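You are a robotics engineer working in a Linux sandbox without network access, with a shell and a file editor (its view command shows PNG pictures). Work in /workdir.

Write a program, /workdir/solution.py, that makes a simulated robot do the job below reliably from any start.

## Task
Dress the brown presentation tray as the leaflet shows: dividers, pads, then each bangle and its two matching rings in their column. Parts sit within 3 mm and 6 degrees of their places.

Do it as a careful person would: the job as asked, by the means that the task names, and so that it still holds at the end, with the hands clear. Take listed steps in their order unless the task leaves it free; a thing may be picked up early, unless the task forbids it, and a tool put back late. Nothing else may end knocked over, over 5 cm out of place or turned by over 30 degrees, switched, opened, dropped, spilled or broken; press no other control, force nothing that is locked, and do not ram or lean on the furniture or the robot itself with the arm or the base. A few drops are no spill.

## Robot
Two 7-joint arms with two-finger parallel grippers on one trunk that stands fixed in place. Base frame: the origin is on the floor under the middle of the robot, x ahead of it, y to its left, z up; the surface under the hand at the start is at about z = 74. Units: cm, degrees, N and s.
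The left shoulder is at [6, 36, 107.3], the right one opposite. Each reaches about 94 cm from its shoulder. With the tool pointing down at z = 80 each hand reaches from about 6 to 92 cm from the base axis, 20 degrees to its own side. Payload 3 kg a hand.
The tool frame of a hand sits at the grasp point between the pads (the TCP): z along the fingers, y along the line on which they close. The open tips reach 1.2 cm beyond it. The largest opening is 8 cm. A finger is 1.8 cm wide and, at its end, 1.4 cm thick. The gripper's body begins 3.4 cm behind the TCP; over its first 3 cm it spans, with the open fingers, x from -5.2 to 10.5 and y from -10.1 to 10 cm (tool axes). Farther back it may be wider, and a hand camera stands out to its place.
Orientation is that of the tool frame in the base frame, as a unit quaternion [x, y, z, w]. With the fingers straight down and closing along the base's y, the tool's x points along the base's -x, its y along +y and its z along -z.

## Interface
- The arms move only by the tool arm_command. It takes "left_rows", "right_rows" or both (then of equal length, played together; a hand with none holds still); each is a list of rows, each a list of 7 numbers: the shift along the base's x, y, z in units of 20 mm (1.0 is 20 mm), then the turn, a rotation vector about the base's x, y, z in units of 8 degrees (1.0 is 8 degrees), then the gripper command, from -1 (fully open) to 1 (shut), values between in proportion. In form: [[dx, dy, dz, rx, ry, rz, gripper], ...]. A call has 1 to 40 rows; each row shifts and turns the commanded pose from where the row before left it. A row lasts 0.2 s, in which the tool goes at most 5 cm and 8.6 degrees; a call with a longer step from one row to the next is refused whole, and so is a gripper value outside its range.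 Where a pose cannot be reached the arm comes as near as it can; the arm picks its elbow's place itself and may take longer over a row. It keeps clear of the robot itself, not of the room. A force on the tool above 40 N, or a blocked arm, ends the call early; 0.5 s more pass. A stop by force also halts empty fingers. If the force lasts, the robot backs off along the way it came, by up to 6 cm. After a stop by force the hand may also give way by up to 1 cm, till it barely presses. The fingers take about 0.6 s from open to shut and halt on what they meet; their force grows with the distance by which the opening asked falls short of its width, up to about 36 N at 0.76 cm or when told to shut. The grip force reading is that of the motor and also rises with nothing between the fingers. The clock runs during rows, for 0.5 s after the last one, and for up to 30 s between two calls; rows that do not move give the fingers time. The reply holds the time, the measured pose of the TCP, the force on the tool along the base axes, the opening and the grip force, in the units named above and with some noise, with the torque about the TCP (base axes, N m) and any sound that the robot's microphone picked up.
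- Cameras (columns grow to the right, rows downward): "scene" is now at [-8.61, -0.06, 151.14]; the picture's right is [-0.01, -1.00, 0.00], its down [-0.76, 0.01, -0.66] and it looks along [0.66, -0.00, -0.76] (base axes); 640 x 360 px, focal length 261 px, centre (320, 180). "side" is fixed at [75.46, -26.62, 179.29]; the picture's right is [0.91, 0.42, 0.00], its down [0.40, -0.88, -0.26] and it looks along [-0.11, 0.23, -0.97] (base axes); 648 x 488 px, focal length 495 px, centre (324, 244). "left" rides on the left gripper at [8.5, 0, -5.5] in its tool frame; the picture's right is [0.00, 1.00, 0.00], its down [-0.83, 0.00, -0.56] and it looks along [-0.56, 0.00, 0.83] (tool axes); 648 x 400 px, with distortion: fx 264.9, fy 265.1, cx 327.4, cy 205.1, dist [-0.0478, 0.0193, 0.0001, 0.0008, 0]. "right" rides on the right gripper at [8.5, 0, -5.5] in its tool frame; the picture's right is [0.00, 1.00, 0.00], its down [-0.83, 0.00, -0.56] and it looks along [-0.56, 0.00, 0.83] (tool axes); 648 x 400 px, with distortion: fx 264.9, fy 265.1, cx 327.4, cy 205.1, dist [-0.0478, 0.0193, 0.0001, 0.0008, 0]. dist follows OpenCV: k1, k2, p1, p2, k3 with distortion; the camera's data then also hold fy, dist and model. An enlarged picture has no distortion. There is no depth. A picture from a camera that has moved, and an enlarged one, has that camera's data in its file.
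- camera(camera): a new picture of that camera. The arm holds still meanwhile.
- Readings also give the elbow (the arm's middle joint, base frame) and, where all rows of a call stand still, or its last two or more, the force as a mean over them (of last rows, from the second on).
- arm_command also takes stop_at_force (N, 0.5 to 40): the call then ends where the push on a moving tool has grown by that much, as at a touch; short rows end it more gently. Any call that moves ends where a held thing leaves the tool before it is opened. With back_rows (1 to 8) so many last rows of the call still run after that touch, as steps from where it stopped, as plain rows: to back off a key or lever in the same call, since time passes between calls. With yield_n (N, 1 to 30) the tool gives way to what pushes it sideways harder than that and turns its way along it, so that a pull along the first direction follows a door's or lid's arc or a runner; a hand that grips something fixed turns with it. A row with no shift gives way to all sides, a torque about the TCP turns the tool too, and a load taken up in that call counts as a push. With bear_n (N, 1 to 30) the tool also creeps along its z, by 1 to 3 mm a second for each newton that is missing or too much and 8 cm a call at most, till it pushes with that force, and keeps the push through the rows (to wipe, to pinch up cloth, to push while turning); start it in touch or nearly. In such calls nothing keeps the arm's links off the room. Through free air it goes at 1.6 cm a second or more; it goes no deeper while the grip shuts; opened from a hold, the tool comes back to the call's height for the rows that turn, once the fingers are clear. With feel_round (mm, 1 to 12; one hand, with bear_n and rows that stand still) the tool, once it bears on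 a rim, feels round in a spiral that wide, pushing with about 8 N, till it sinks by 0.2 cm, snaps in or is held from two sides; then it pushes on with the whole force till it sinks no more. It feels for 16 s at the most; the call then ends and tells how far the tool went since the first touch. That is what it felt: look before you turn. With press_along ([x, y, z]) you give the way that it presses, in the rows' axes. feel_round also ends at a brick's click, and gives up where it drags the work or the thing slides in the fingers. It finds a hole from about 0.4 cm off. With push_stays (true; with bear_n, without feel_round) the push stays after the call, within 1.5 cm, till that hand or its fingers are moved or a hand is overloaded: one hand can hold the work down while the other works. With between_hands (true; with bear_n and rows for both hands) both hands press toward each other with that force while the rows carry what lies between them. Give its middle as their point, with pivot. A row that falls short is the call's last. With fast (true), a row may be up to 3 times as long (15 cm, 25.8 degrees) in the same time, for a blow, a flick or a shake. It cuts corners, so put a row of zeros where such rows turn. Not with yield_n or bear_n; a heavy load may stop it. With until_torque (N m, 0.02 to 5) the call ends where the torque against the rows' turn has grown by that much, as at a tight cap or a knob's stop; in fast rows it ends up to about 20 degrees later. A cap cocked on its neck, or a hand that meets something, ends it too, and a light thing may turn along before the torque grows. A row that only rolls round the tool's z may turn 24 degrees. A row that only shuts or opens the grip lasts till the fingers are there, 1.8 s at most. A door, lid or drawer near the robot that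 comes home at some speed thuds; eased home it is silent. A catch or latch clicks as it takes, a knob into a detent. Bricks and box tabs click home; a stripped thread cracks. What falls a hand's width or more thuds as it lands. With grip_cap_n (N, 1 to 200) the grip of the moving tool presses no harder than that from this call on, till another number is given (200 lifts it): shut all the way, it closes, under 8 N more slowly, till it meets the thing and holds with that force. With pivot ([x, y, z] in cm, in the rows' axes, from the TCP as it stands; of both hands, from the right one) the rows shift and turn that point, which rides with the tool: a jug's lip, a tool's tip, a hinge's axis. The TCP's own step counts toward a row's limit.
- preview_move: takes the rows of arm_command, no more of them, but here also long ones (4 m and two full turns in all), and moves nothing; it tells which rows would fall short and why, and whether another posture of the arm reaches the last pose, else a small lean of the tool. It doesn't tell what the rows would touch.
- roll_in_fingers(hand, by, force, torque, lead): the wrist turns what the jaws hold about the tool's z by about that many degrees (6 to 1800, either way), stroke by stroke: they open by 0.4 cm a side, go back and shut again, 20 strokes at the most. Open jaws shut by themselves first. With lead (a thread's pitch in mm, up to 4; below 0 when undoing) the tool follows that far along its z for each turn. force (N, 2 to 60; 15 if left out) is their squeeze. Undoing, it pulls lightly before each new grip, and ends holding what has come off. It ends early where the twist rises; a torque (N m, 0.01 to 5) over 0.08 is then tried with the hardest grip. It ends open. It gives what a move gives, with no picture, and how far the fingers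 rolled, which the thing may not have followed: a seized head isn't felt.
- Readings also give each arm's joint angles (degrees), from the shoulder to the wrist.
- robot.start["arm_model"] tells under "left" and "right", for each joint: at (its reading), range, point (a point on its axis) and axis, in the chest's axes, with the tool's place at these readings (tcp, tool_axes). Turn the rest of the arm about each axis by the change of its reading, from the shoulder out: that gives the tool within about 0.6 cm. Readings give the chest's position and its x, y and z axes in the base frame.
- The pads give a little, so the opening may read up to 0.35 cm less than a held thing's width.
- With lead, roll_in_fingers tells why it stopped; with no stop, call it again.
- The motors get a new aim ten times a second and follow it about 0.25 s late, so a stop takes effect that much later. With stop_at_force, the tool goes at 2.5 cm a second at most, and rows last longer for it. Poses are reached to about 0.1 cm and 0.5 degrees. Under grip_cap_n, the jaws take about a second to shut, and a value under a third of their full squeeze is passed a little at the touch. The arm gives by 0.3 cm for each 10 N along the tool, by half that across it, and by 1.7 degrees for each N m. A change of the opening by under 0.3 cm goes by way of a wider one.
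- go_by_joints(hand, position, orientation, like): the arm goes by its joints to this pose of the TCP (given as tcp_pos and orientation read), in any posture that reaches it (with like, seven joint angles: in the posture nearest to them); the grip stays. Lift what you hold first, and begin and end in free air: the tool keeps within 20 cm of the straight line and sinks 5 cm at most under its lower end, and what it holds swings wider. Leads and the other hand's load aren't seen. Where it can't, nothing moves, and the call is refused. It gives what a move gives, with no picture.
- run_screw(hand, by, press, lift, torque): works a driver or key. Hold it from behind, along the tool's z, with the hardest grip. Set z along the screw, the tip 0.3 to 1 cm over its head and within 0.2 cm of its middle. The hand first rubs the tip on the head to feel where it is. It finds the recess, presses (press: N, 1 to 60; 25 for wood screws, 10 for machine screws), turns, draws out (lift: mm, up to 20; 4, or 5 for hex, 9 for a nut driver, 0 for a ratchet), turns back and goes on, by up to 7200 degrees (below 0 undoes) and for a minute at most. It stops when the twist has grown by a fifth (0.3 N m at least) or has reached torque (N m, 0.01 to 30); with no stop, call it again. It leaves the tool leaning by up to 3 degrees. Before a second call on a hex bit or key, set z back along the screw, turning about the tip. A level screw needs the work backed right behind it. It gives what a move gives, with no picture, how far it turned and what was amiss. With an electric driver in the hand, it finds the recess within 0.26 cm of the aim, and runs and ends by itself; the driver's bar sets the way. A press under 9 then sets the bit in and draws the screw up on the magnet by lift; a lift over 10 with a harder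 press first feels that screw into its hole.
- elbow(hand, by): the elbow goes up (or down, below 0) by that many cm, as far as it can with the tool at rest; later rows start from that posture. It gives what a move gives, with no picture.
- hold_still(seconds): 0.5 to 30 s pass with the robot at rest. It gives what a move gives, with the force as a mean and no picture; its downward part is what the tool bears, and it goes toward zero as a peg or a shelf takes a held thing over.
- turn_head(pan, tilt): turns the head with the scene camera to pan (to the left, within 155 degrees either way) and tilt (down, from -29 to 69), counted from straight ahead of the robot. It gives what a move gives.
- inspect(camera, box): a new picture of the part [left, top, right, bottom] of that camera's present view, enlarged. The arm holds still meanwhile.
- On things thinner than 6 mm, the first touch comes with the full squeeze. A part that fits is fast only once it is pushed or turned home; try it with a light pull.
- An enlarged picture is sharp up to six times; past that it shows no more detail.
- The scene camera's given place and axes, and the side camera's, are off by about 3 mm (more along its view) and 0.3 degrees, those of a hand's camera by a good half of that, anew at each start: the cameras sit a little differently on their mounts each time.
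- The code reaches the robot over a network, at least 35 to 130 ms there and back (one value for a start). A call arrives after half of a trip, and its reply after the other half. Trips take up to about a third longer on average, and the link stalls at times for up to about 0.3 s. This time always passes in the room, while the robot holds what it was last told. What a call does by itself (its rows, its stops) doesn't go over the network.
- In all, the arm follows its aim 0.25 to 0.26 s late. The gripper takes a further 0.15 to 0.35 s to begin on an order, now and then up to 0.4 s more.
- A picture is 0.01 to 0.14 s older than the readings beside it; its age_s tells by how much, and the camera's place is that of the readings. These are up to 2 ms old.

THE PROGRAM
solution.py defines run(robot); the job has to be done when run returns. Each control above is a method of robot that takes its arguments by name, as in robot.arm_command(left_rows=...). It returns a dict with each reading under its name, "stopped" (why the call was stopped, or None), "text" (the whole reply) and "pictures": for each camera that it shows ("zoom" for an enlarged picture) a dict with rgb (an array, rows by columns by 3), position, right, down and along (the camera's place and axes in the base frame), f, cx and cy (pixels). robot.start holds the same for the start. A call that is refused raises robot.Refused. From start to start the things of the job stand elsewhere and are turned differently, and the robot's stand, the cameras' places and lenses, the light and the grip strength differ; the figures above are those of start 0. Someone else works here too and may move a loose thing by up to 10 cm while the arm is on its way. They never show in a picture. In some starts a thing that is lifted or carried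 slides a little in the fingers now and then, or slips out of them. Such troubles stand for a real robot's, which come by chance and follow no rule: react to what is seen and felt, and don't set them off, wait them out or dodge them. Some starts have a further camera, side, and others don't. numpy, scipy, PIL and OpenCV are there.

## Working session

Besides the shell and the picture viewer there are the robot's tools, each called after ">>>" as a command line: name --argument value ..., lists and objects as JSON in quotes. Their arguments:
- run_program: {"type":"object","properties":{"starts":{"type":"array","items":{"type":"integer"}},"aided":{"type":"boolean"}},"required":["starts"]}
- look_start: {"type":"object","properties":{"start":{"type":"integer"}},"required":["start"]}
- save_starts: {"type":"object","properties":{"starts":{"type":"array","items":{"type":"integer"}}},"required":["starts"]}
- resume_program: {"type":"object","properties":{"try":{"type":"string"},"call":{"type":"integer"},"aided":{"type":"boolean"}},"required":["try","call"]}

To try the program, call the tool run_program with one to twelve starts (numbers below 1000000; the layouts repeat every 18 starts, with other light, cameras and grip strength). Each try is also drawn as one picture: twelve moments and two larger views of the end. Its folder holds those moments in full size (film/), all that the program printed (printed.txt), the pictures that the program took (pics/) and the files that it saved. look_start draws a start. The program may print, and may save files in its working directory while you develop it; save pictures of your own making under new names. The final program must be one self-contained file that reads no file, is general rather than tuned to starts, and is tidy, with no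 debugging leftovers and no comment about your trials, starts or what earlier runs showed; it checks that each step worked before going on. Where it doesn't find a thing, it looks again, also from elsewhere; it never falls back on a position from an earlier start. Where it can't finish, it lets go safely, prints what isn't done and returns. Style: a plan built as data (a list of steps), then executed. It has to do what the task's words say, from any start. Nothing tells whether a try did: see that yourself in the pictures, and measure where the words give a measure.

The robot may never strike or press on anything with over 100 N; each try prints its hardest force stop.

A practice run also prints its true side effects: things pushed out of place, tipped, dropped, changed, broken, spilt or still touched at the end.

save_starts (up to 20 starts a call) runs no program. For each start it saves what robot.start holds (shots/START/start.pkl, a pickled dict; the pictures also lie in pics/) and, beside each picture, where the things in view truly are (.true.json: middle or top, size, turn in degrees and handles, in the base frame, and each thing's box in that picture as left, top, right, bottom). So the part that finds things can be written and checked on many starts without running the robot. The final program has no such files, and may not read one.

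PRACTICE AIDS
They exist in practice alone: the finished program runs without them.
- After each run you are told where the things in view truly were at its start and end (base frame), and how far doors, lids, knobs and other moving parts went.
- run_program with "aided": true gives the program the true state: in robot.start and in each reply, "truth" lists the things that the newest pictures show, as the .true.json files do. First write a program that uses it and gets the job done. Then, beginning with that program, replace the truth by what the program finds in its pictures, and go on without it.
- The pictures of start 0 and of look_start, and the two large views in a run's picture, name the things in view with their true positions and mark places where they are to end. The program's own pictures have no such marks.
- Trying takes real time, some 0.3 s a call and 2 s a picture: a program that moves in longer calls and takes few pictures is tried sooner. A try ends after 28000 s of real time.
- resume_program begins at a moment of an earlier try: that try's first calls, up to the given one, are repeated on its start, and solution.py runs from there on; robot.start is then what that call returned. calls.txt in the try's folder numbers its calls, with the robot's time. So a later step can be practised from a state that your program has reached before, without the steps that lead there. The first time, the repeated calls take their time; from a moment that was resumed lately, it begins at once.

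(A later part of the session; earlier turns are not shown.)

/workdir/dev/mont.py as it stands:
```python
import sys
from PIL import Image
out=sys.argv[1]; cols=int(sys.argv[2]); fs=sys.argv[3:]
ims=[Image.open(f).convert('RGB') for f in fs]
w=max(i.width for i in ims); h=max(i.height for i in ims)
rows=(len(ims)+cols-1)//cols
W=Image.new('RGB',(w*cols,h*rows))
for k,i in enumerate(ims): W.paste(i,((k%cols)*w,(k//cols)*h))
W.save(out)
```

>>> run_program --starts '[9,10,11,12,13,14,15,16,17]' --aided true

```text
start 9: the program ran to its end; ended at 24 s after 17 calls; force stops 1, the hardest at 43 N; side effects: none; picture: runs/005_start9/film.png
truly, at the start (base frame, cm): long divider middle [76.9, -32.5, 76.5], turned -90.0 degrees; short divider middle [70.5, -32.5, 76.5], turned -90.0 degrees; short divider middle [73.7, -32.5, 76.5], turned -90.0 degrees; bangle pad middle [63.9, 13.4, 76.6], turned 141.0 degrees; red resin bangle middle [75.0, 12.9, 75.8], turned -100.0 degrees; ring pad middle [56.0, 32.5, 77.0], turned -90.0 degrees; yellow resin ring middle [60.5, -28.5, 76.4], turned -90.0 degrees; yellow resin ring middle [55.5, -23.5, 76.4], turned -90.0 degrees; bangle pad middle [45.6, 25.6, 75.6], turned 55.0 degrees; green resin bangle middle [84.5, 25.5, 74.8], turned -176.0 degrees; ring pad middle [65.0, 23.1, 77.0], turned -90.0 degrees; red resin ring middle [55.5, -33.5, 76.4], turned -90.0 degrees; red resin ring middle [60.5, -23.5, 76.4], turned -90.0 degrees; bangle pad middle [75.3, 22.5, 76.6], turned 165.0 degrees; yellow resin bangle middle [78.9, 34.4, 75.8], turned -86.0 degrees; ring pad middle [49.7, 8.1, 76.7], turned 171.0 degrees
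truly, at the end (base frame, cm): long divider middle [76.9, -32.5, 76.5], turned -90.0 degrees; short divider middle [70.5, -32.5, 76.5], turned -90.0 degrees; short divider middle [73.7, -32.5, 76.5], turned -90.0 degrees; bangle pad middle [63.9, 13.4, 76.6], turned 141.0 degrees; red resin bangle middle [75.0, 12.9, 75.8], turned -100.0 degrees; ring pad middle [56.0, 32.5, 77.0], turned -90.0 degrees; yellow resin ring middle [60.5, -28.5, 76.4], turned -90.0 degrees; yellow resin ring middle [55.5, -23.5, 76.4], turned -90.0 degrees; bangle pad middle [45.6, 25.6, 75.6], turned 55.0 degrees; green resin bangle middle [84.5, 25.5, 74.8], turned -176.0 degrees; ring pad middle [65.0, 23.1, 77.0], turned -90.0 degrees; red resin ring middle [55.5, -33.5, 76.4], turned -90.0 degrees; red resin ring middle [60.5, -23.5, 76.4], turned -90.0 degrees; bangle pad middle [75.3, 22.5, 76.6], turned 165.0 degrees; yellow resin bangle middle [78.9, 34.4, 75.8], turned -86.0 degrees; ring pad middle [49.7, 8.1, 76.7], turned 171.0 degrees
left t 4.5 to [ 38  55 112] err [ 3.08 -5.05 -1.04] [ 0.11  0.34 -2.41] f [ 0.6 -4.6 -0.2] w 7.99 stopped in row 18 (left hand): the force on the tool passed its limit at 43 N (the readings are from after the stop); the commanded pose is now the measured one
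right t 6.9 to [ 38 -52 112] err [-0.2   0.1  -0.01] [ 0.11 -0.11  0.  ] f [-0.1  1.2 -0.4] w 8.01 
left t 11.1 to [59.5 25.  98.5] err [ 3.03 -5.08 -0.97] [-0.34  0.23 -1.83] f [-0.6  0.5 -0.7] w 7.99 
left t 13.0 to [75.5 25.  98.5] err [ 3.34 -5.12 -0.92] [-0.34  0.34 -1.83] f [-0.3  0.7  0.4] w 7.99 
left t 17.3 to [ 38  55 112] err [ 3.11 -5.29 -1.13] [-0.46  0.   -1.95] f [-0.2  0.4 -0.4] w 7.99 
right t 21.7 to [64.5 -8.  92.5] err [-0.17  0.17 -0.09] [-0.11  0.11  0.  ] f [0.  0.2 0.7] w 8.01 
right t 24.1 to [ 62.5 -30.   92.5] err [-0.11  0.28 -0.09] [0.11 0.   0.  ] f [ 0.7 -0.2  0.9] w 8.01

start 10: the program ran to its end; ended at 22 s after 17 calls; force stops 0; side effects: none; picture: runs/005_start10/film.png
truly, at the start (base frame, cm): long divider middle [71.9, -22.5, 76.5], turned -90.0 degrees; short divider middle [65.5, -22.5, 76.5], turned -90.0 degrees; short divider middle [68.7, -22.5, 76.5], turned -90.0 degrees; bangle pad middle [43.9, 33.1, 76.2], turned -110.0 degrees; red resin bangle middle [68.4, 33.0, 75.8], turned 27.0 degrees; ring pad middle [54.0, 46.1, 77.0], turned 76.0 degrees; yellow resin ring middle [55.5, -18.5, 76.4], turned -90.0 degrees; yellow resin ring middle [50.5, -13.5, 76.4], turned -90.0 degrees; bangle pad middle [41.7, 7.7, 76.1], turned 130.0 degrees; green resin bangle middle [74.2, 45.2, 75.6], turned 30.0 degrees; ring pad middle [41.7, 18.2, 76.0], turned 101.0 degrees; red resin ring middle [50.5, -23.5, 76.4], turned -90.0 degrees; red resin ring middle [55.5, -13.5, 76.4], turned -90.0 degrees; bangle pad middle [64.5, 43.6, 76.6], turned 0.0 degrees; yellow resin bangle middle [79.5, 32.5, 74.8], turned 154.0 degrees; ring pad middle [54.8, 29.3, 77.0], turned -68.0 degrees
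truly, at the end (base frame, cm): long divider middle [71.9, -22.5, 76.5], turned -90.0 degrees; short divider middle [65.5, -22.5, 76.5], turned -90.0 degrees; short divider middle [68.7, -22.5, 76.5], turned -90.0 degrees; bangle pad middle [43.9, 33.1, 76.2], turned -110.0 degrees; red resin bangle middle [68.4, 33.0, 75.8], turned 27.0 degrees; ring pad middle [54.0, 46.1, 77.0], turned 76.0 degrees; yellow resin ring middle [55.5, -18.5, 76.4], turned -90.0 degrees; yellow resin ring middle [50.5, -13.5, 76.4], turned -90.0 degrees; bangle pad middle [41.7, 7.7, 76.1], turned 130.0 degrees; green resin bangle middle [74.2, 45.2, 75.6], turned 30.0 degrees; ring pad middle [41.7, 18.2, 76.0], turned 101.0 degrees; red resin ring middle [50.5, -23.5, 76.4], turned -90.0 degrees; red resin ring middle [55.5, -13.5, 76.4], turned -90.0 degrees; bangle pad middle [64.5, 43.6, 76.6], turned 0.0 degrees; yellow resin bangle middle [79.5, 32.5, 74.8], turned 154.0 degrees; ring pad middle [54.8, 29.3, 77.0], turned -68.0 degrees
left t 3.4 to [ 38  55 112] err [ 0.02 -0.01 -0.34] [-0.11  0.   -0.11] f [ 0.2 -0.1 -0.3] w 8.01 
right t 5.8 to [ 38 -52 112] err [ 0.04 -0.01 -0.03] [ 0.23 -0.11  0.  ] f [0.5 1.  0. ] w 8.0 
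left t 9.1 to [54.5 35.  98.5] err [-0.13  0.11  0.11] [0.11 0.11 0.  ] f [-0.3  0.4  0.5] w 8.01 
left t 11.0 to [70.5 35.  98.5] err [ 0.05 -0.07 -0.09] [0.   0.23 0.  ] f [ 0.   0.7 -0.3] w 8.01 
left t 14.7 to [ 38  55 112] err [0.04 0.08 0.02] [-0.11 -0.11  0.  ] f [ 2. -1. -1.] w 8.01 
right t 19.5 to [59.5  2.  92.5] err [-0.01  0.31  0.16] [-0.11  0.11  0.  ] f [ 0.8  0.1 -0.2] w 8.0 
right t 21.9 to [ 57.5 -20.   92.5] err [-0.27 -0.34 -0.07] [0.11 0.   0.  ] f [ 0.2 -0.1  0.2] w 8.0

start 11: the program ran to its end; ended at 23 s after 17 calls; force stops 1, the hardest at 45 N; side effects: none; picture: runs/005_start11/film.png
truly, at the start (base frame, cm): long divider middle [76.9, -32.5, 76.5], turned -90.0 degrees; short divider middle [70.5, -32.5, 76.5], turned -90.0 degrees; short divider middle [73.7, -32.5, 76.5], turned -90.0 degrees; bangle pad middle [56.0, 23.1, 76.6], turned -90.0 degrees; red resin bangle middle [83.2, 37.0, 74.8], turned 97.0 degrees; ring pad middle [48.6, 34.3, 76.6], turned -151.0 degrees; yellow resin ring middle [60.5, -28.5, 76.4], turned -90.0 degrees; yellow resin ring middle [55.5, -23.5, 76.4], turned -90.0 degrees; bangle pad middle [65.0, 13.7, 76.6], turned -90.0 degrees; green resin bangle middle [74.3, 32.5, 75.8], turned -90.0 degrees; ring pad middle [84.3, 25.4, 76.5], turned 120.0 degrees; red resin ring middle [55.5, -33.5, 76.4], turned -90.0 degrees; red resin ring middle [60.5, -23.5, 76.4], turned -90.0 degrees; bangle pad middle [46.2, 21.8, 75.6], turned 47.0 degrees; yellow resin bangle middle [74.3, 23.5, 75.8], turned -90.0 degrees; ring pad middle [45.8, 1.7, 76.0], turned 36.0 degrees
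truly, at the end (base frame, cm): long divider middle [76.9, -32.5, 76.5], turned -90.0 degrees; short divider middle [70.5, -32.5, 76.5], turned -90.0 degrees; short divider middle [73.7, -32.5, 76.5], turned -90.0 degrees; bangle pad middle [56.0, 23.1, 76.6], turned -90.0 degrees; red resin bangle middle [83.2, 37.0, 74.8], turned 97.0 degrees; ring pad middle [48.6, 34.3, 76.6], turned -151.0 degrees; yellow resin ring middle [60.5, -28.5, 76.4], turned -90.0 degrees; yellow resin ring middle [55.5, -23.5, 76.4], turned -90.0 degrees; bangle pad middle [65.0, 13.7, 76.6], turned -90.0 degrees; green resin bangle middle [74.3, 32.5, 75.8], turned -90.0 degrees; ring pad middle [84.3, 25.4, 76.5], turned 120.0 degrees; red resin ring middle [55.5, -33.5, 76.4], turned -90.0 degrees; red resin ring middle [60.5, -23.5, 76.4], turned -90.0 degrees; bangle pad middle [46.2, 21.8, 75.6], turned 47.0 degrees; yellow resin bangle middle [74.3, 23.5, 75.8], turned -90.0 degrees; ring pad middle [45.8, 1.7, 76.0], turned 36.0 degrees
left t 3.5 to [ 38  55 112] err [ 1.33 -5.05 -1.57] [-0.11  0.46 -1.26] f [ 1.1 -4.4 -0.8] w 8.04 stopped in row 14 (left hand): the force on the tool passed its limit at 45 N (the readings are from after the stop); the commanded pose is now the measured one
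right t 5.9 to [ 38 -52 112] err [-0.03 -0.05  0.13] [0.11 0.   0.  ] f [ 0.  -0.1  0.6] w 8.02 
left t 9.5 to [59.5 25.  98.5] err [ 1.64 -5.32 -1.58] [-0.46  0.34 -1.15] f [-0.8  0.3  1. ] w 8.04 
left t 11.3 to [75.5 25.  98.5] err [ 1.42 -5.17 -1.48] [-0.46  0.46 -1.15] f [1.  0.9 0. ] w 8.04 
left t 15.4 to [ 38  55 112] err [ 1.53 -5.1  -1.61] [-0.57  0.23 -1.15] f [-0.3 -0.2 -0.2] w 8.04 
right t 20.5 to [64.5 -8.  92.5] err [-0.17 -0.05  0.06] [0. 0. 0.] f [ 0.1  0.2 -0.3] w 8.02 
right t 23.4 to [ 62.5 -30.   92.5] err [-0.15  0.01 -0.13] [0. 0. 0.] f [-0.1  0.2 -0.4] w 8.02

start 12: the program ran to its end; ended at 24 s after 17 calls; force stops 0; side effects: none; picture: runs/005_start12/film.png
truly, at the start (base frame, cm): long divider middle [81.9, -27.5, 76.5], turned -90.0 degrees; short divider middle [75.5, -27.5, 76.5], turned -90.0 degrees; short divider middle [78.7, -27.5, 76.5], turned -90.0 degrees; bangle pad middle [61.0, 28.1, 76.6], turned -90.0 degrees; red resin bangle middle [52.2, 7.4, 74.8], turned 14.0 degrees; ring pad middle [57.2, 38.7, 77.0], turned -58.0 degrees; yellow resin ring middle [65.5, -23.5, 76.4], turned -90.0 degrees; yellow resin ring middle [60.5, -18.5, 76.4], turned -90.0 degrees; bangle pad middle [69.4, 24.9, 76.6], turned 0.0 degrees; green resin bangle middle [89.2, 36.3, 74.8], turned -99.0 degrees; ring pad middle [51.1, 25.4, 76.0], turned -95.0 degrees; red resin ring middle [60.5, -28.5, 76.4], turned -90.0 degrees; red resin ring middle [65.5, -18.5, 76.4], turned -90.0 degrees; bangle pad middle [72.2, 40.3, 76.6], turned 149.0 degrees; yellow resin bangle middle [80.4, 18.4, 75.8], turned -131.0 degrees; ring pad middle [54.5, -5.8, 76.7], turned -9.0 degrees
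truly, at the end (base frame, cm): long divider middle [81.9, -27.5, 76.5], turned -90.0 degrees; short divider middle [75.5, -27.5, 76.5], turned -90.0 degrees; short divider middle [78.7, -27.5, 76.5], turned -90.0 degrees; bangle pad middle [61.0, 28.1, 76.6], turned -90.0 degrees; red resin bangle middle [52.2, 7.4, 74.8], turned 14.0 degrees; ring pad middle [57.2, 38.7, 77.0], turned -58.0 degrees; yellow resin ring middle [65.5, -23.5, 76.4], turned -90.0 degrees; yellow resin ring middle [60.5, -18.5, 76.4], turned -90.0 degrees; bangle pad middle [69.4, 24.9, 76.6], turned 0.0 degrees; green resin bangle middle [89.2, 36.3, 74.8], turned -99.0 degrees; ring pad middle [51.1, 25.4, 76.0], turned -95.0 degrees; red resin ring middle [60.5, -28.5, 76.4], turned -90.0 degrees; red resin ring middle [65.5, -18.5, 76.4], turned -90.0 degrees; bangle pad middle [72.2, 40.3, 76.6], turned 149.0 degrees; yellow resin bangle middle [80.4, 18.4, 75.8], turned -131.0 degrees; ring pad middle [54.5, -5.8, 76.7], turned -9.0 degrees
left t 3.4 to [ 38  55 112] err [-0.08 -0.06 -0.13] [ 0.    0.   -0.23] f [ 2.1 -4.9 -1.3] w 7.99 
right t 6.4 to [ 38 -52 112] err [-0.03  0.05 -0.08] [ 0.11 -0.11  0.  ] f [-0.5 -1.  -0.2] w 7.99 
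left t 10.2 to [64.5 30.  98.5] err [-0.14  0.11  0.16] [0.11 0.11 0.  ] f [0.3 0.3 0.5] w 7.99 
left t 12.1 to [80.5 30.  98.5] err [-0.02  0.12  0.04] [0.   0.23 0.  ] f [ 0.1 -0.8 -0.9] w 7.99 
left t 16.6 to [ 38  55 112] err [ 0.07 -0.04  0.  ] [ 0.11  0.11 -0.57] f [ 4.4 -7.5 -1.8] w 7.99 
right t 21.4 to [69.5 -3.  92.5] err [ 0.12 -0.23 -0.13] [-0.11  0.11 -0.11] f [0.5 0.7 0.6] w 7.99 
right t 23.7 to [ 67.5 -25.   92.5] err [0.   0.03 0.06] [ 0.11 -0.11  0.  ] f [ 0.6  0.5 -0.5] w 7.99

start 13: the program ran to its end; ended at 26 s after 17 calls; force stops 0; side effects: none; picture: runs/005_start13/film.png
truly, at the start (base frame, cm): long divider middle [76.9, -22.5, 76.5], turned -90.0 degrees; short divider middle [70.5, -22.5, 76.5], turned -90.0 degrees; short divider middle [73.7, -22.5, 76.5], turned -90.0 degrees; bangle pad middle [45.5, 23.1, 75.6], turned 32.0 degrees; red resin bangle middle [74.3, 24.5, 75.8], turned -90.0 degrees; ring pad middle [55.2, 34.5, 77.0], turned 67.0 degrees; yellow resin ring middle [60.5, -18.5, 76.4], turned -90.0 degrees; yellow resin ring middle [55.5, -13.5, 76.4], turned -90.0 degrees; bangle pad middle [65.0, 23.7, 76.6], turned -90.0 degrees; green resin bangle middle [80.9, 43.0, 75.5], turned -115.0 degrees; ring pad middle [65.0, 33.1, 77.0], turned -90.0 degrees; red resin ring middle [55.5, -23.5, 76.4], turned -90.0 degrees; red resin ring middle [60.5, -13.5, 76.4], turned -90.0 degrees; bangle pad middle [68.4, 41.9, 76.6], turned 180.0 degrees; yellow resin bangle middle [81.6, 33.1, 75.4], turned 100.0 degrees; ring pad middle [49.0, 8.3, 76.7], turned 58.0 degrees
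truly, at the end (base frame, cm): long divider middle [76.9, -22.5, 76.5], turned -90.0 degrees; short divider middle [70.5, -22.5, 76.5], turned -90.0 degrees; short divider middle [73.7, -22.5, 76.5], turned -90.0 degrees; bangle pad middle [45.5, 23.1, 75.6], turned 32.0 degrees; red resin bangle middle [74.3, 24.5, 75.8], turned -90.0 degrees; ring pad middle [55.2, 34.5, 77.0], turned 67.0 degrees; yellow resin ring middle [60.5, -18.5, 76.4], turned -90.0 degrees; yellow resin ring middle [55.5, -13.5, 76.4], turned -90.0 degrees; bangle pad middle [65.0, 23.7, 76.6], turned -90.0 degrees; green resin bangle middle [80.9, 43.0, 75.5], turned -115.0 degrees; ring pad middle [65.0, 33.1, 77.0], turned -90.0 degrees; red resin ring middle [55.5, -23.5, 76.4], turned -90.0 degrees; red resin ring middle [60.5, -13.5, 76.4], turned -90.0 degrees; bangle pad middle [68.4, 41.9, 76.6], turned 180.0 degrees; yellow resin bangle middle [81.6, 33.1, 75.4], turned 100.0 degrees; ring pad middle [49.0, 8.3, 76.7], turned 58.0 degrees
left t 4.3 to [ 38  55 112] err [-0.05 -0.11  0.19] [0. 0. 0.] f [ 0.7  0.  -0.6] w 7.99 
right t 7.7 to [ 38 -52 112] err [ 0.06 -0.05 -0.18] [ 0.11 -0.11  0.  ] f [ 0.3 -0.3 -0.7] w 8.03 
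left t 11.6 to [59.5 35.  98.5] err [0.   0.08 0.15] [0. 0. 0.] f [-0.7  0.1  0.3] w 7.99 
left t 13.6 to [75.5 35.  98.5] err [-0.04  0.07  0.11] [0.   0.11 0.  ] f [-0.5  0.1 -0.2] w 7.99 
left t 18.2 to [ 38  55 112] err [-0.07 -0.08  0.02] [0. 0. 0.] f [-0.7  1.  -0.1] w 7.99 
right t 23.4 to [64.5  2.  92.5] err [ 0.01  0.06 -0.03] [-0.11  0.    0.  ] f [0.4 0.3 0. ] w 8.03 
right t 25.6 to [ 62.5 -20.   92.5] err [-0.06 -0.18 -0.04] [ 0.11 -0.11  0.  ] f [ 0.1 -0.5  1.2] w 8.03

start 14: the program ran to its end; ended at 23 s after 17 calls; force stops 1, the hardest at 48 N; side effects: none; picture: runs/005_start14/film.png
truly, at the start (base frame, cm): long divider middle [81.9, -32.5, 76.5], turned -90.0 degrees; short divider middle [75.5, -32.5, 76.5], turned -90.0 degrees; short divider middle [78.7, -32.5, 76.5], turned -90.0 degrees; bangle pad middle [61.0, 23.1, 76.6], turned -90.0 degrees; red resin bangle middle [79.3, 14.5, 75.8], turned -90.0 degrees; ring pad middle [53.3, 33.6, 76.6], turned 106.0 degrees; yellow resin ring middle [65.5, -28.5, 76.4], turned -90.0 degrees; yellow resin ring middle [60.5, -23.5, 76.4], turned -90.0 degrees; bangle pad middle [70.0, 13.7, 76.6], turned -90.0 degrees; green resin bangle middle [88.1, 34.6, 74.8], turned -133.0 degrees; ring pad middle [70.0, 23.1, 77.0], turned -90.0 degrees; red resin ring middle [60.5, -33.5, 76.4], turned -90.0 degrees; red resin ring middle [65.5, -23.5, 76.4], turned -90.0 degrees; bangle pad middle [64.4, 34.2, 76.6], turned -19.0 degrees; yellow resin bangle middle [80.5, 25.2, 75.8], turned 87.0 degrees; ring pad middle [52.4, -8.4, 76.5], turned 56.0 degrees
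truly, at the end (base frame, cm): long divider middle [81.9, -32.5, 76.5], turned -90.0 degrees; short divider middle [75.5, -32.5, 76.5], turned -90.0 degrees; short divider middle [78.7, -32.5, 76.5], turned -90.0 degrees; bangle pad middle [61.0, 23.1, 76.6], turned -90.0 degrees; red resin bangle middle [79.3, 14.5, 75.8], turned -90.0 degrees; ring pad middle [53.3, 33.6, 76.6], turned 106.0 degrees; yellow resin ring middle [65.5, -28.5, 76.4], turned -90.0 degrees; yellow resin ring middle [60.5, -23.5, 76.4], turned -90.0 degrees; bangle pad middle [70.0, 13.7, 76.6], turned -90.0 degrees; green resin bangle middle [88.1, 34.6, 74.8], turned -133.0 degrees; ring pad middle [70.0, 23.1, 77.0], turned -90.0 degrees; red resin ring middle [60.5, -33.5, 76.4], turned -90.0 degrees; red resin ring middle [65.5, -23.5, 76.4], turned -90.0 degrees; bangle pad middle [64.4, 34.2, 76.6], turned -19.0 degrees; yellow resin bangle middle [80.5, 25.2, 75.8], turned 87.0 degrees; ring pad middle [52.4, -8.4, 76.5], turned 56.0 degrees
left t 3.5 to [ 38  55 112] err [ 2.78 -5.05 -1.6 ] [ 0.23  0.57 -2.41] f [ 0.6 -6.4 -0.7] w 7.99 stopped in row 14 (left hand): the force on the tool passed its limit at 48 N (the readings are from after the stop); the commanded pose is now the measured one
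right t 6.0 to [ 38 -52 112] err [0.04 0.01 0.22] [ 0.11 -0.11  0.  ] f [0.3 0.4 0.4] w 8.0 
left t 10.0 to [64.5 25.  98.5] err [ 3.07 -5.08 -1.71] [-0.23  0.57 -1.95] f [ 0.2 -0.6 -0.2] w 7.99 
left t 11.9 to [80.5 25.  98.5] err [ 2.92 -5.09 -1.59] [-0.34  0.46 -2.06] f [ 0.3 -0.1  0.8] w 7.99 
left t 16.2 to [ 38  55 112] err [ 2.81 -5.07 -1.46] [-0.23  0.46 -2.64] f [ 5.4 -9.  -1.7] w 7.99 
right t 20.8 to [69.5 -8.  92.5] err [ 0.12 -0.25  0.03] [-0.11  0.11  0.  ] f [0.9 0.  0.6] w 8.0 
right t 23.0 to [ 67.5 -30.   92.5] err [ 0.15  0.14 -0.06] [0.11 0.   0.  ] f [0.3 0.9 0.8] w 8.0

start 15: the program ran to its end; ended at 22 s after 17 calls; force stops 0; side effects: none; picture: runs/005_start15/film.png
truly, at the start (base frame, cm): long divider middle [76.9, -22.5, 76.5], turned -90.0 degrees; short divider middle [70.5, -22.5, 76.5], turned -90.0 degrees; short divider middle [73.7, -22.5, 76.5], turned -90.0 degrees; bangle pad middle [63.4, 37.6, 76.6], turned -78.0 degrees; red resin bangle middle [84.9, 34.3, 74.8], turned -180.0 degrees; ring pad middle [50.1, 43.0, 76.8], turned 117.0 degrees; yellow resin ring middle [60.5, -18.5, 76.4], turned -90.0 degrees; yellow resin ring middle [55.5, -13.5, 76.4], turned -90.0 degrees; bangle pad middle [65.0, 23.7, 76.6], turned -90.0 degrees; green resin bangle middle [76.8, 44.7, 75.8], turned -2.0 degrees; ring pad middle [48.3, 12.6, 76.6], turned -19.0 degrees; red resin ring middle [55.5, -23.5, 76.4], turned -90.0 degrees; red resin ring middle [60.5, -13.5, 76.4], turned -90.0 degrees; bangle pad middle [65.5, 46.8, 76.6], turned -90.0 degrees; yellow resin bangle middle [75.3, 27.5, 75.8], turned -150.0 degrees; ring pad middle [56.0, 23.7, 77.0], turned -90.0 degrees
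truly, at the end (base frame, cm): long divider middle [76.9, -22.5, 76.5], turned -90.0 degrees; short divider middle [70.5, -22.5, 76.5], turned -90.0 degrees; short divider middle [73.7, -22.5, 76.5], turned -90.0 degrees; bangle pad middle [63.4, 37.6, 76.6], turned -78.0 degrees; red resin bangle middle [84.9, 34.3, 74.8], turned -180.0 degrees; ring pad middle [50.1, 43.0, 76.8], turned 117.0 degrees; yellow resin ring middle [60.5, -18.5, 76.4], turned -90.0 degrees; yellow resin ring middle [55.5, -13.5, 76.4], turned -90.0 degrees; bangle pad middle [65.0, 23.7, 76.6], turned -90.0 degrees; green resin bangle middle [76.8, 44.7, 75.8], turned -2.0 degrees; ring pad middle [48.3, 12.6, 76.6], turned -19.0 degrees; red resin ring middle [55.5, -23.5, 76.4], turned -90.0 degrees; red resin ring middle [60.5, -13.5, 76.4], turned -90.0 degrees; bangle pad middle [65.5, 46.8, 76.6], turned -90.0 degrees; yellow resin bangle middle [75.3, 27.5, 75.8], turned -150.0 degrees; ring pad middle [56.0, 23.7, 77.0], turned -90.0 degrees
left t 3.0 to [ 38  55 112] err [-0.08 -0.17 -0.05] [-0.11 -0.11 -0.11] f [0.5 0.4 0.5] w 8.01 
right t 6.0 to [ 38 -52 112] err [-0.1  -0.01 -0.04] [ 0.11 -0.11  0.  ] f [-0.2  0.6 -0.3] w 7.99 
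left t 9.1 to [59.5 35.  98.5] err [-0.09 -0.06 -0.03] [0.11 0.11 0.  ] f [-0.7 -0.4 -1.2] w 8.01 
left t 11.0 to [75.5 35.  98.5] err [ 0.   -0.03 -0.1 ] [0.   0.23 0.  ] f [ 0.5 -0.9  0. ] w 8.01 
left t 14.7 to [ 38  55 112] err [-0.09 -0.17 -0.04] [-0.11 -0.23  0.  ] f [-0.5 -1.2  0.7] w 8.01 
right t 19.6 to [64.5  2.  92.5] err [-0.09 -0.1  -0.17] [-0.11  0.11  0.  ] f [ 0.2 -0.2 -0.3] w 7.99 
right t 21.9 to [ 62.5 -20.   92.5] err [-0.12 -0.01 -0.16] [0.11 0.   0.  ] f [0.1 1.1 0.1] w 7.99

start 16: the program ran to its end; ended at 22 s after 17 calls; force stops 0; side effects: none; picture: runs/005_start16/film.png
truly, at the start (base frame, cm): long divider middle [71.9, -22.5, 76.5], turned -90.0 degrees; short divider middle [65.5, -22.5, 76.5], turned -90.0 degrees; short divider middle [68.7, -22.5, 76.5], turned -90.0 degrees; bangle pad middle [45.9, 6.4, 76.5], turned 133.0 degrees; red resin bangle middle [43.1, 17.9, 74.8], turned 22.0 degrees; ring pad middle [51.6, 36.4, 77.0], turned -2.0 degrees; yellow resin ring middle [55.5, -18.5, 76.4], turned -90.0 degrees; yellow resin ring middle [50.5, -13.5, 76.4], turned -90.0 degrees; bangle pad middle [56.7, 24.4, 76.6], turned -86.0 degrees; green resin bangle middle [70.7, 45.6, 75.8], turned -111.0 degrees; ring pad middle [60.0, 33.1, 77.0], turned -90.0 degrees; red resin ring middle [50.5, -23.5, 76.4], turned -90.0 degrees; red resin ring middle [55.5, -13.5, 76.4], turned -90.0 degrees; bangle pad middle [60.0, 42.5, 76.6], turned -90.0 degrees; yellow resin bangle middle [71.5, 33.9, 75.8], turned 33.0 degrees; ring pad middle [40.6, 36.1, 76.0], turned -38.0 degrees
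truly, at the end (base frame, cm): long divider middle [71.9, -22.5, 76.5], turned -90.0 degrees; short divider middle [65.5, -22.5, 76.5], turned -90.0 degrees; short divider middle [68.7, -22.5, 76.5], turned -90.0 degrees; bangle pad middle [45.9, 6.4, 76.5], turned 133.0 degrees; red resin bangle middle [43.1, 17.9, 74.8], turned 22.0 degrees; ring pad middle [51.6, 36.4, 77.0], turned -2.0 degrees; yellow resin ring middle [55.5, -18.5, 76.4], turned -90.0 degrees; yellow resin ring middle [50.5, -13.5, 76.4], turned -90.0 degrees; bangle pad middle [56.7, 24.4, 76.6], turned -86.0 degrees; green resin bangle middle [70.7, 45.6, 75.8], turned -111.0 degrees; ring pad middle [60.0, 33.1, 77.0], turned -90.0 degrees; red resin ring middle [50.5, -23.5, 76.4], turned -90.0 degrees; red resin ring middle [55.5, -13.5, 76.4], turned -90.0 degrees; bangle pad middle [60.0, 42.5, 76.6], turned -90.0 degrees; yellow resin bangle middle [71.5, 33.9, 75.8], turned 33.0 degrees; ring pad middle [40.6, 36.1, 76.0], turned -38.0 degrees
left t 3.6 to [ 38  55 112] err [0.02 0.11 0.03] [-0.11 -0.11 -0.11] f [ 0.  -0.3 -0.3] w 7.99 
right t 6.8 to [ 38 -52 112] err [ 0.09 -0.02 -0.04] [ 0.11 -0.11  0.  ] f [ 0.1  0.  -0.7] w 8.03 
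left t 9.7 to [54.5 35.  98.5] err [-0.2  -0.01 -0.17] [0.11 0.   0.  ] f [-0.6 -0.8  0. ] w 7.99 
left t 11.6 to [70.5 35.  98.5] err [-0.12  0.04 -0.12] [0.   0.23 0.  ] f [-0.3  0.5  0.5] w 7.99 
left t 15.1 to [ 38  55 112] err [-0.07 -0.04  0.01] [-0.11 -0.11  0.  ] f [-0.4 -0.8 -0.1] w 7.99 
right t 19.9 to [59.5  2.  92.5] err [-0.09 -0.14 -0.16] [-0.23  0.11  0.  ] f [-0.2  0.6 -0.9] w 8.03 
right t 22.1 to [ 57.5 -20.   92.5] err [-0.05 -0.03 -0.13] [0.11 0.   0.  ] f [0.2 0.4 0.7] w 8.03

start 17: the program ran to its end; ended at 26 s after 17 calls; force stops 0; side effects: none; picture: runs/005_start17/film.png
truly, at the start (base frame, cm): long divider middle [81.9, -22.5, 76.5], turned -90.0 degrees; short divider middle [75.5, -22.5, 76.5], turned -90.0 degrees; short divider middle [78.7, -22.5, 76.5], turned -90.0 degrees; bangle pad middle [57.0, 27.6, 76.6], turned 5.0 degrees; red resin bangle middle [80.6, 23.6, 75.8], turned -50.0 degrees; ring pad middle [58.0, 44.7, 77.0], turned 42.0 degrees; yellow resin ring middle [65.5, -18.5, 76.4], turned -90.0 degrees; yellow resin ring middle [60.5, -13.5, 76.4], turned -90.0 degrees; bangle pad middle [68.5, 29.8, 76.6], turned -69.0 degrees; green resin bangle middle [85.7, 42.8, 75.5], turned -110.0 degrees; ring pad middle [53.9, 13.7, 76.7], turned -38.0 degrees; red resin ring middle [60.5, -23.5, 76.4], turned -90.0 degrees; red resin ring middle [65.5, -13.5, 76.4], turned -90.0 degrees; bangle pad middle [69.2, 45.0, 76.6], turned -104.0 degrees; yellow resin bangle middle [79.3, 33.5, 75.8], turned -90.0 degrees; ring pad middle [57.9, -5.2, 77.0], turned -136.0 degrees
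truly, at the end (base frame, cm): long divider middle [81.9, -22.5, 76.5], turned -90.0 degrees; short divider middle [75.5, -22.5, 76.5], turned -90.0 degrees; short divider middle [78.7, -22.5, 76.5], turned -90.0 degrees; bangle pad middle [57.0, 27.6, 76.6], turned 5.0 degrees; red resin bangle middle [80.6, 23.6, 75.8], turned -50.0 degrees; ring pad middle [58.0, 44.7, 77.0], turned 42.0 degrees; yellow resin ring middle [65.5, -18.5, 76.4], turned -90.0 degrees; yellow resin ring middle [60.5, -13.5, 76.4], turned -90.0 degrees; bangle pad middle [68.5, 29.8, 76.6], turned -69.0 degrees; green resin bangle middle [85.7, 42.8, 75.5], turned -110.0 degrees; ring pad middle [53.9, 13.7, 76.7], turned -38.0 degrees; red resin ring middle [60.5, -23.5, 76.4], turned -90.0 degrees; red resin ring middle [65.5, -13.5, 76.4], turned -90.0 degrees; bangle pad middle [69.2, 45.0, 76.6], turned -104.0 degrees; yellow resin bangle middle [79.3, 33.5, 75.8], turned -90.0 degrees; ring pad middle [57.9, -5.2, 77.0], turned -136.0 degrees
left t 4.2 to [ 38  55 112] err [ 0.11 -0.06  0.1 ] [0. 0. 0.] f [ 0.8 -0.2 -0.5] w 8.0 
right t 7.2 to [ 38 -52 112] err [-0.1   0.03  0.19] [ 0.11 -0.11  0.  ] f [ 0.5 -0.1  0.3] w 8.02 
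left t 11.5 to [64.5 35.  98.5] err [0.13 0.07 0.14] [0. 0. 0.] f [ 0.   0.2 -0.3] w 8.0 
left t 13.5 to [80.5 35.  98.5] err [-0.08  0.03  0.05] [0.   0.11 0.  ] f [ 0.4 -0.2  0.4] w 8.0 
left t 18.5 to [ 38  55 112] err [ 0.1   0.09 -0.01] [0. 0. 0.] f [ 0.6 -0.5  0.4] w 8.0 
right t 23.5 to [69.5  2.  92.5] err [-0.22 -0.33 -0.09] [-0.11  0.11  0.  ] f [ 0.2 -1.3 -0.4] w 8.02 
right t 25.8 to [ 67.5 -20.   92.5] err [-0.14  0.04  0.09] [ 0.11 -0.11  0.  ] f [-0.4 -0.3  0.8] w 8.02
```

```bash
cd /workdir
python3 dev/mont.py dev/m1.png 3 runs/005_start{9,10,11,12,13,14,15,16,17}/pics/004_zoom.png; python3 - <<'E'
from PIL import Image
i=Image.open('/workdir/dev/m1.png'); i.resize((1440,810),Image.LANCZOS).save('/workdir/dev/m1.png')
E
ls runs/005_start12/pics/*.png | xargs -n1 basename | tr '\n' ' '
```

```text
000_left.png 000_right.png 000_scene.png 000_side.png 004_scene.png 005_zoom.png 006_zoom.png 007_zoom.png 008_zoom.png 010_left.png 013_left.png 014_zoom.png 018_right.png 020_right.png Traceback (most recent call last):
  File "/workdir/dev/mont.py", line 4, in <module>
    ims=[Image.open(f).convert('RGB') for f in fs]
         ~~~~~~~~~~^^^
    fp = builtins.open(filename, "rb")
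FileNotFoundError: [Errno 2] No such file or directory: 'runs/005_start9/pics/004_zoom.png'
```

View /workdir/dev/m1.png

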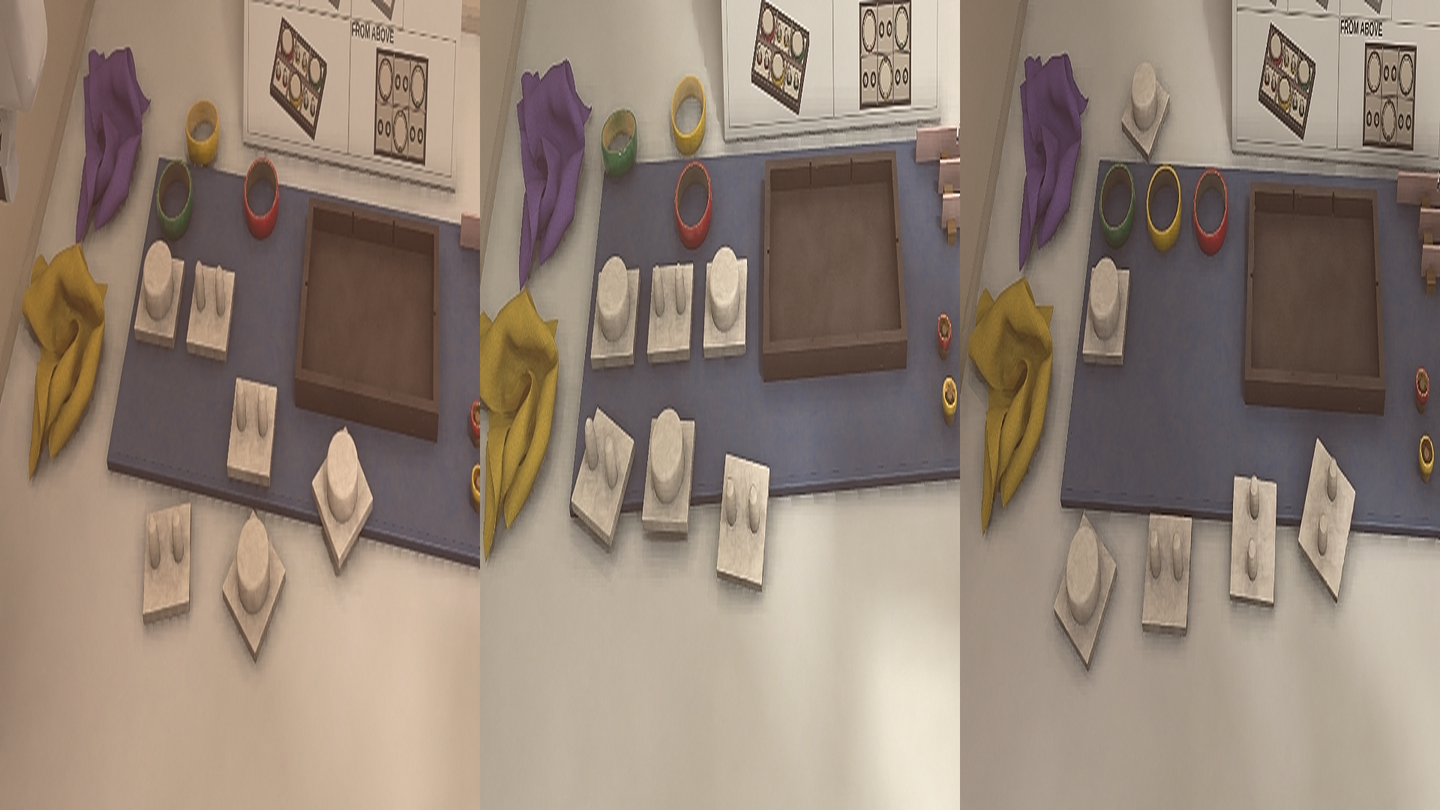

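```bash
cd /workdir; python3 - <<'E'
from PIL import Image
W=Image.new('RGB',(1500,1050))
for k,s in enumerate(range(9,18)):
    i=Image.open(f'runs/005_start{s}/pics/005_zoom.png').crop((70,120,570,340)); W.paste(i,((k%3)*500,(k//3)*220))
for k,f in enumerate(['12/pics/006_zoom','17/pics/006_zoom','12/pics/010_left']):
    W.paste(Image.open(f'runs/005_start{f}.png').crop((70,0,570,390)),(k*500,660))
W.save('dev/m1.png')
E
```

```text
(no output)
```

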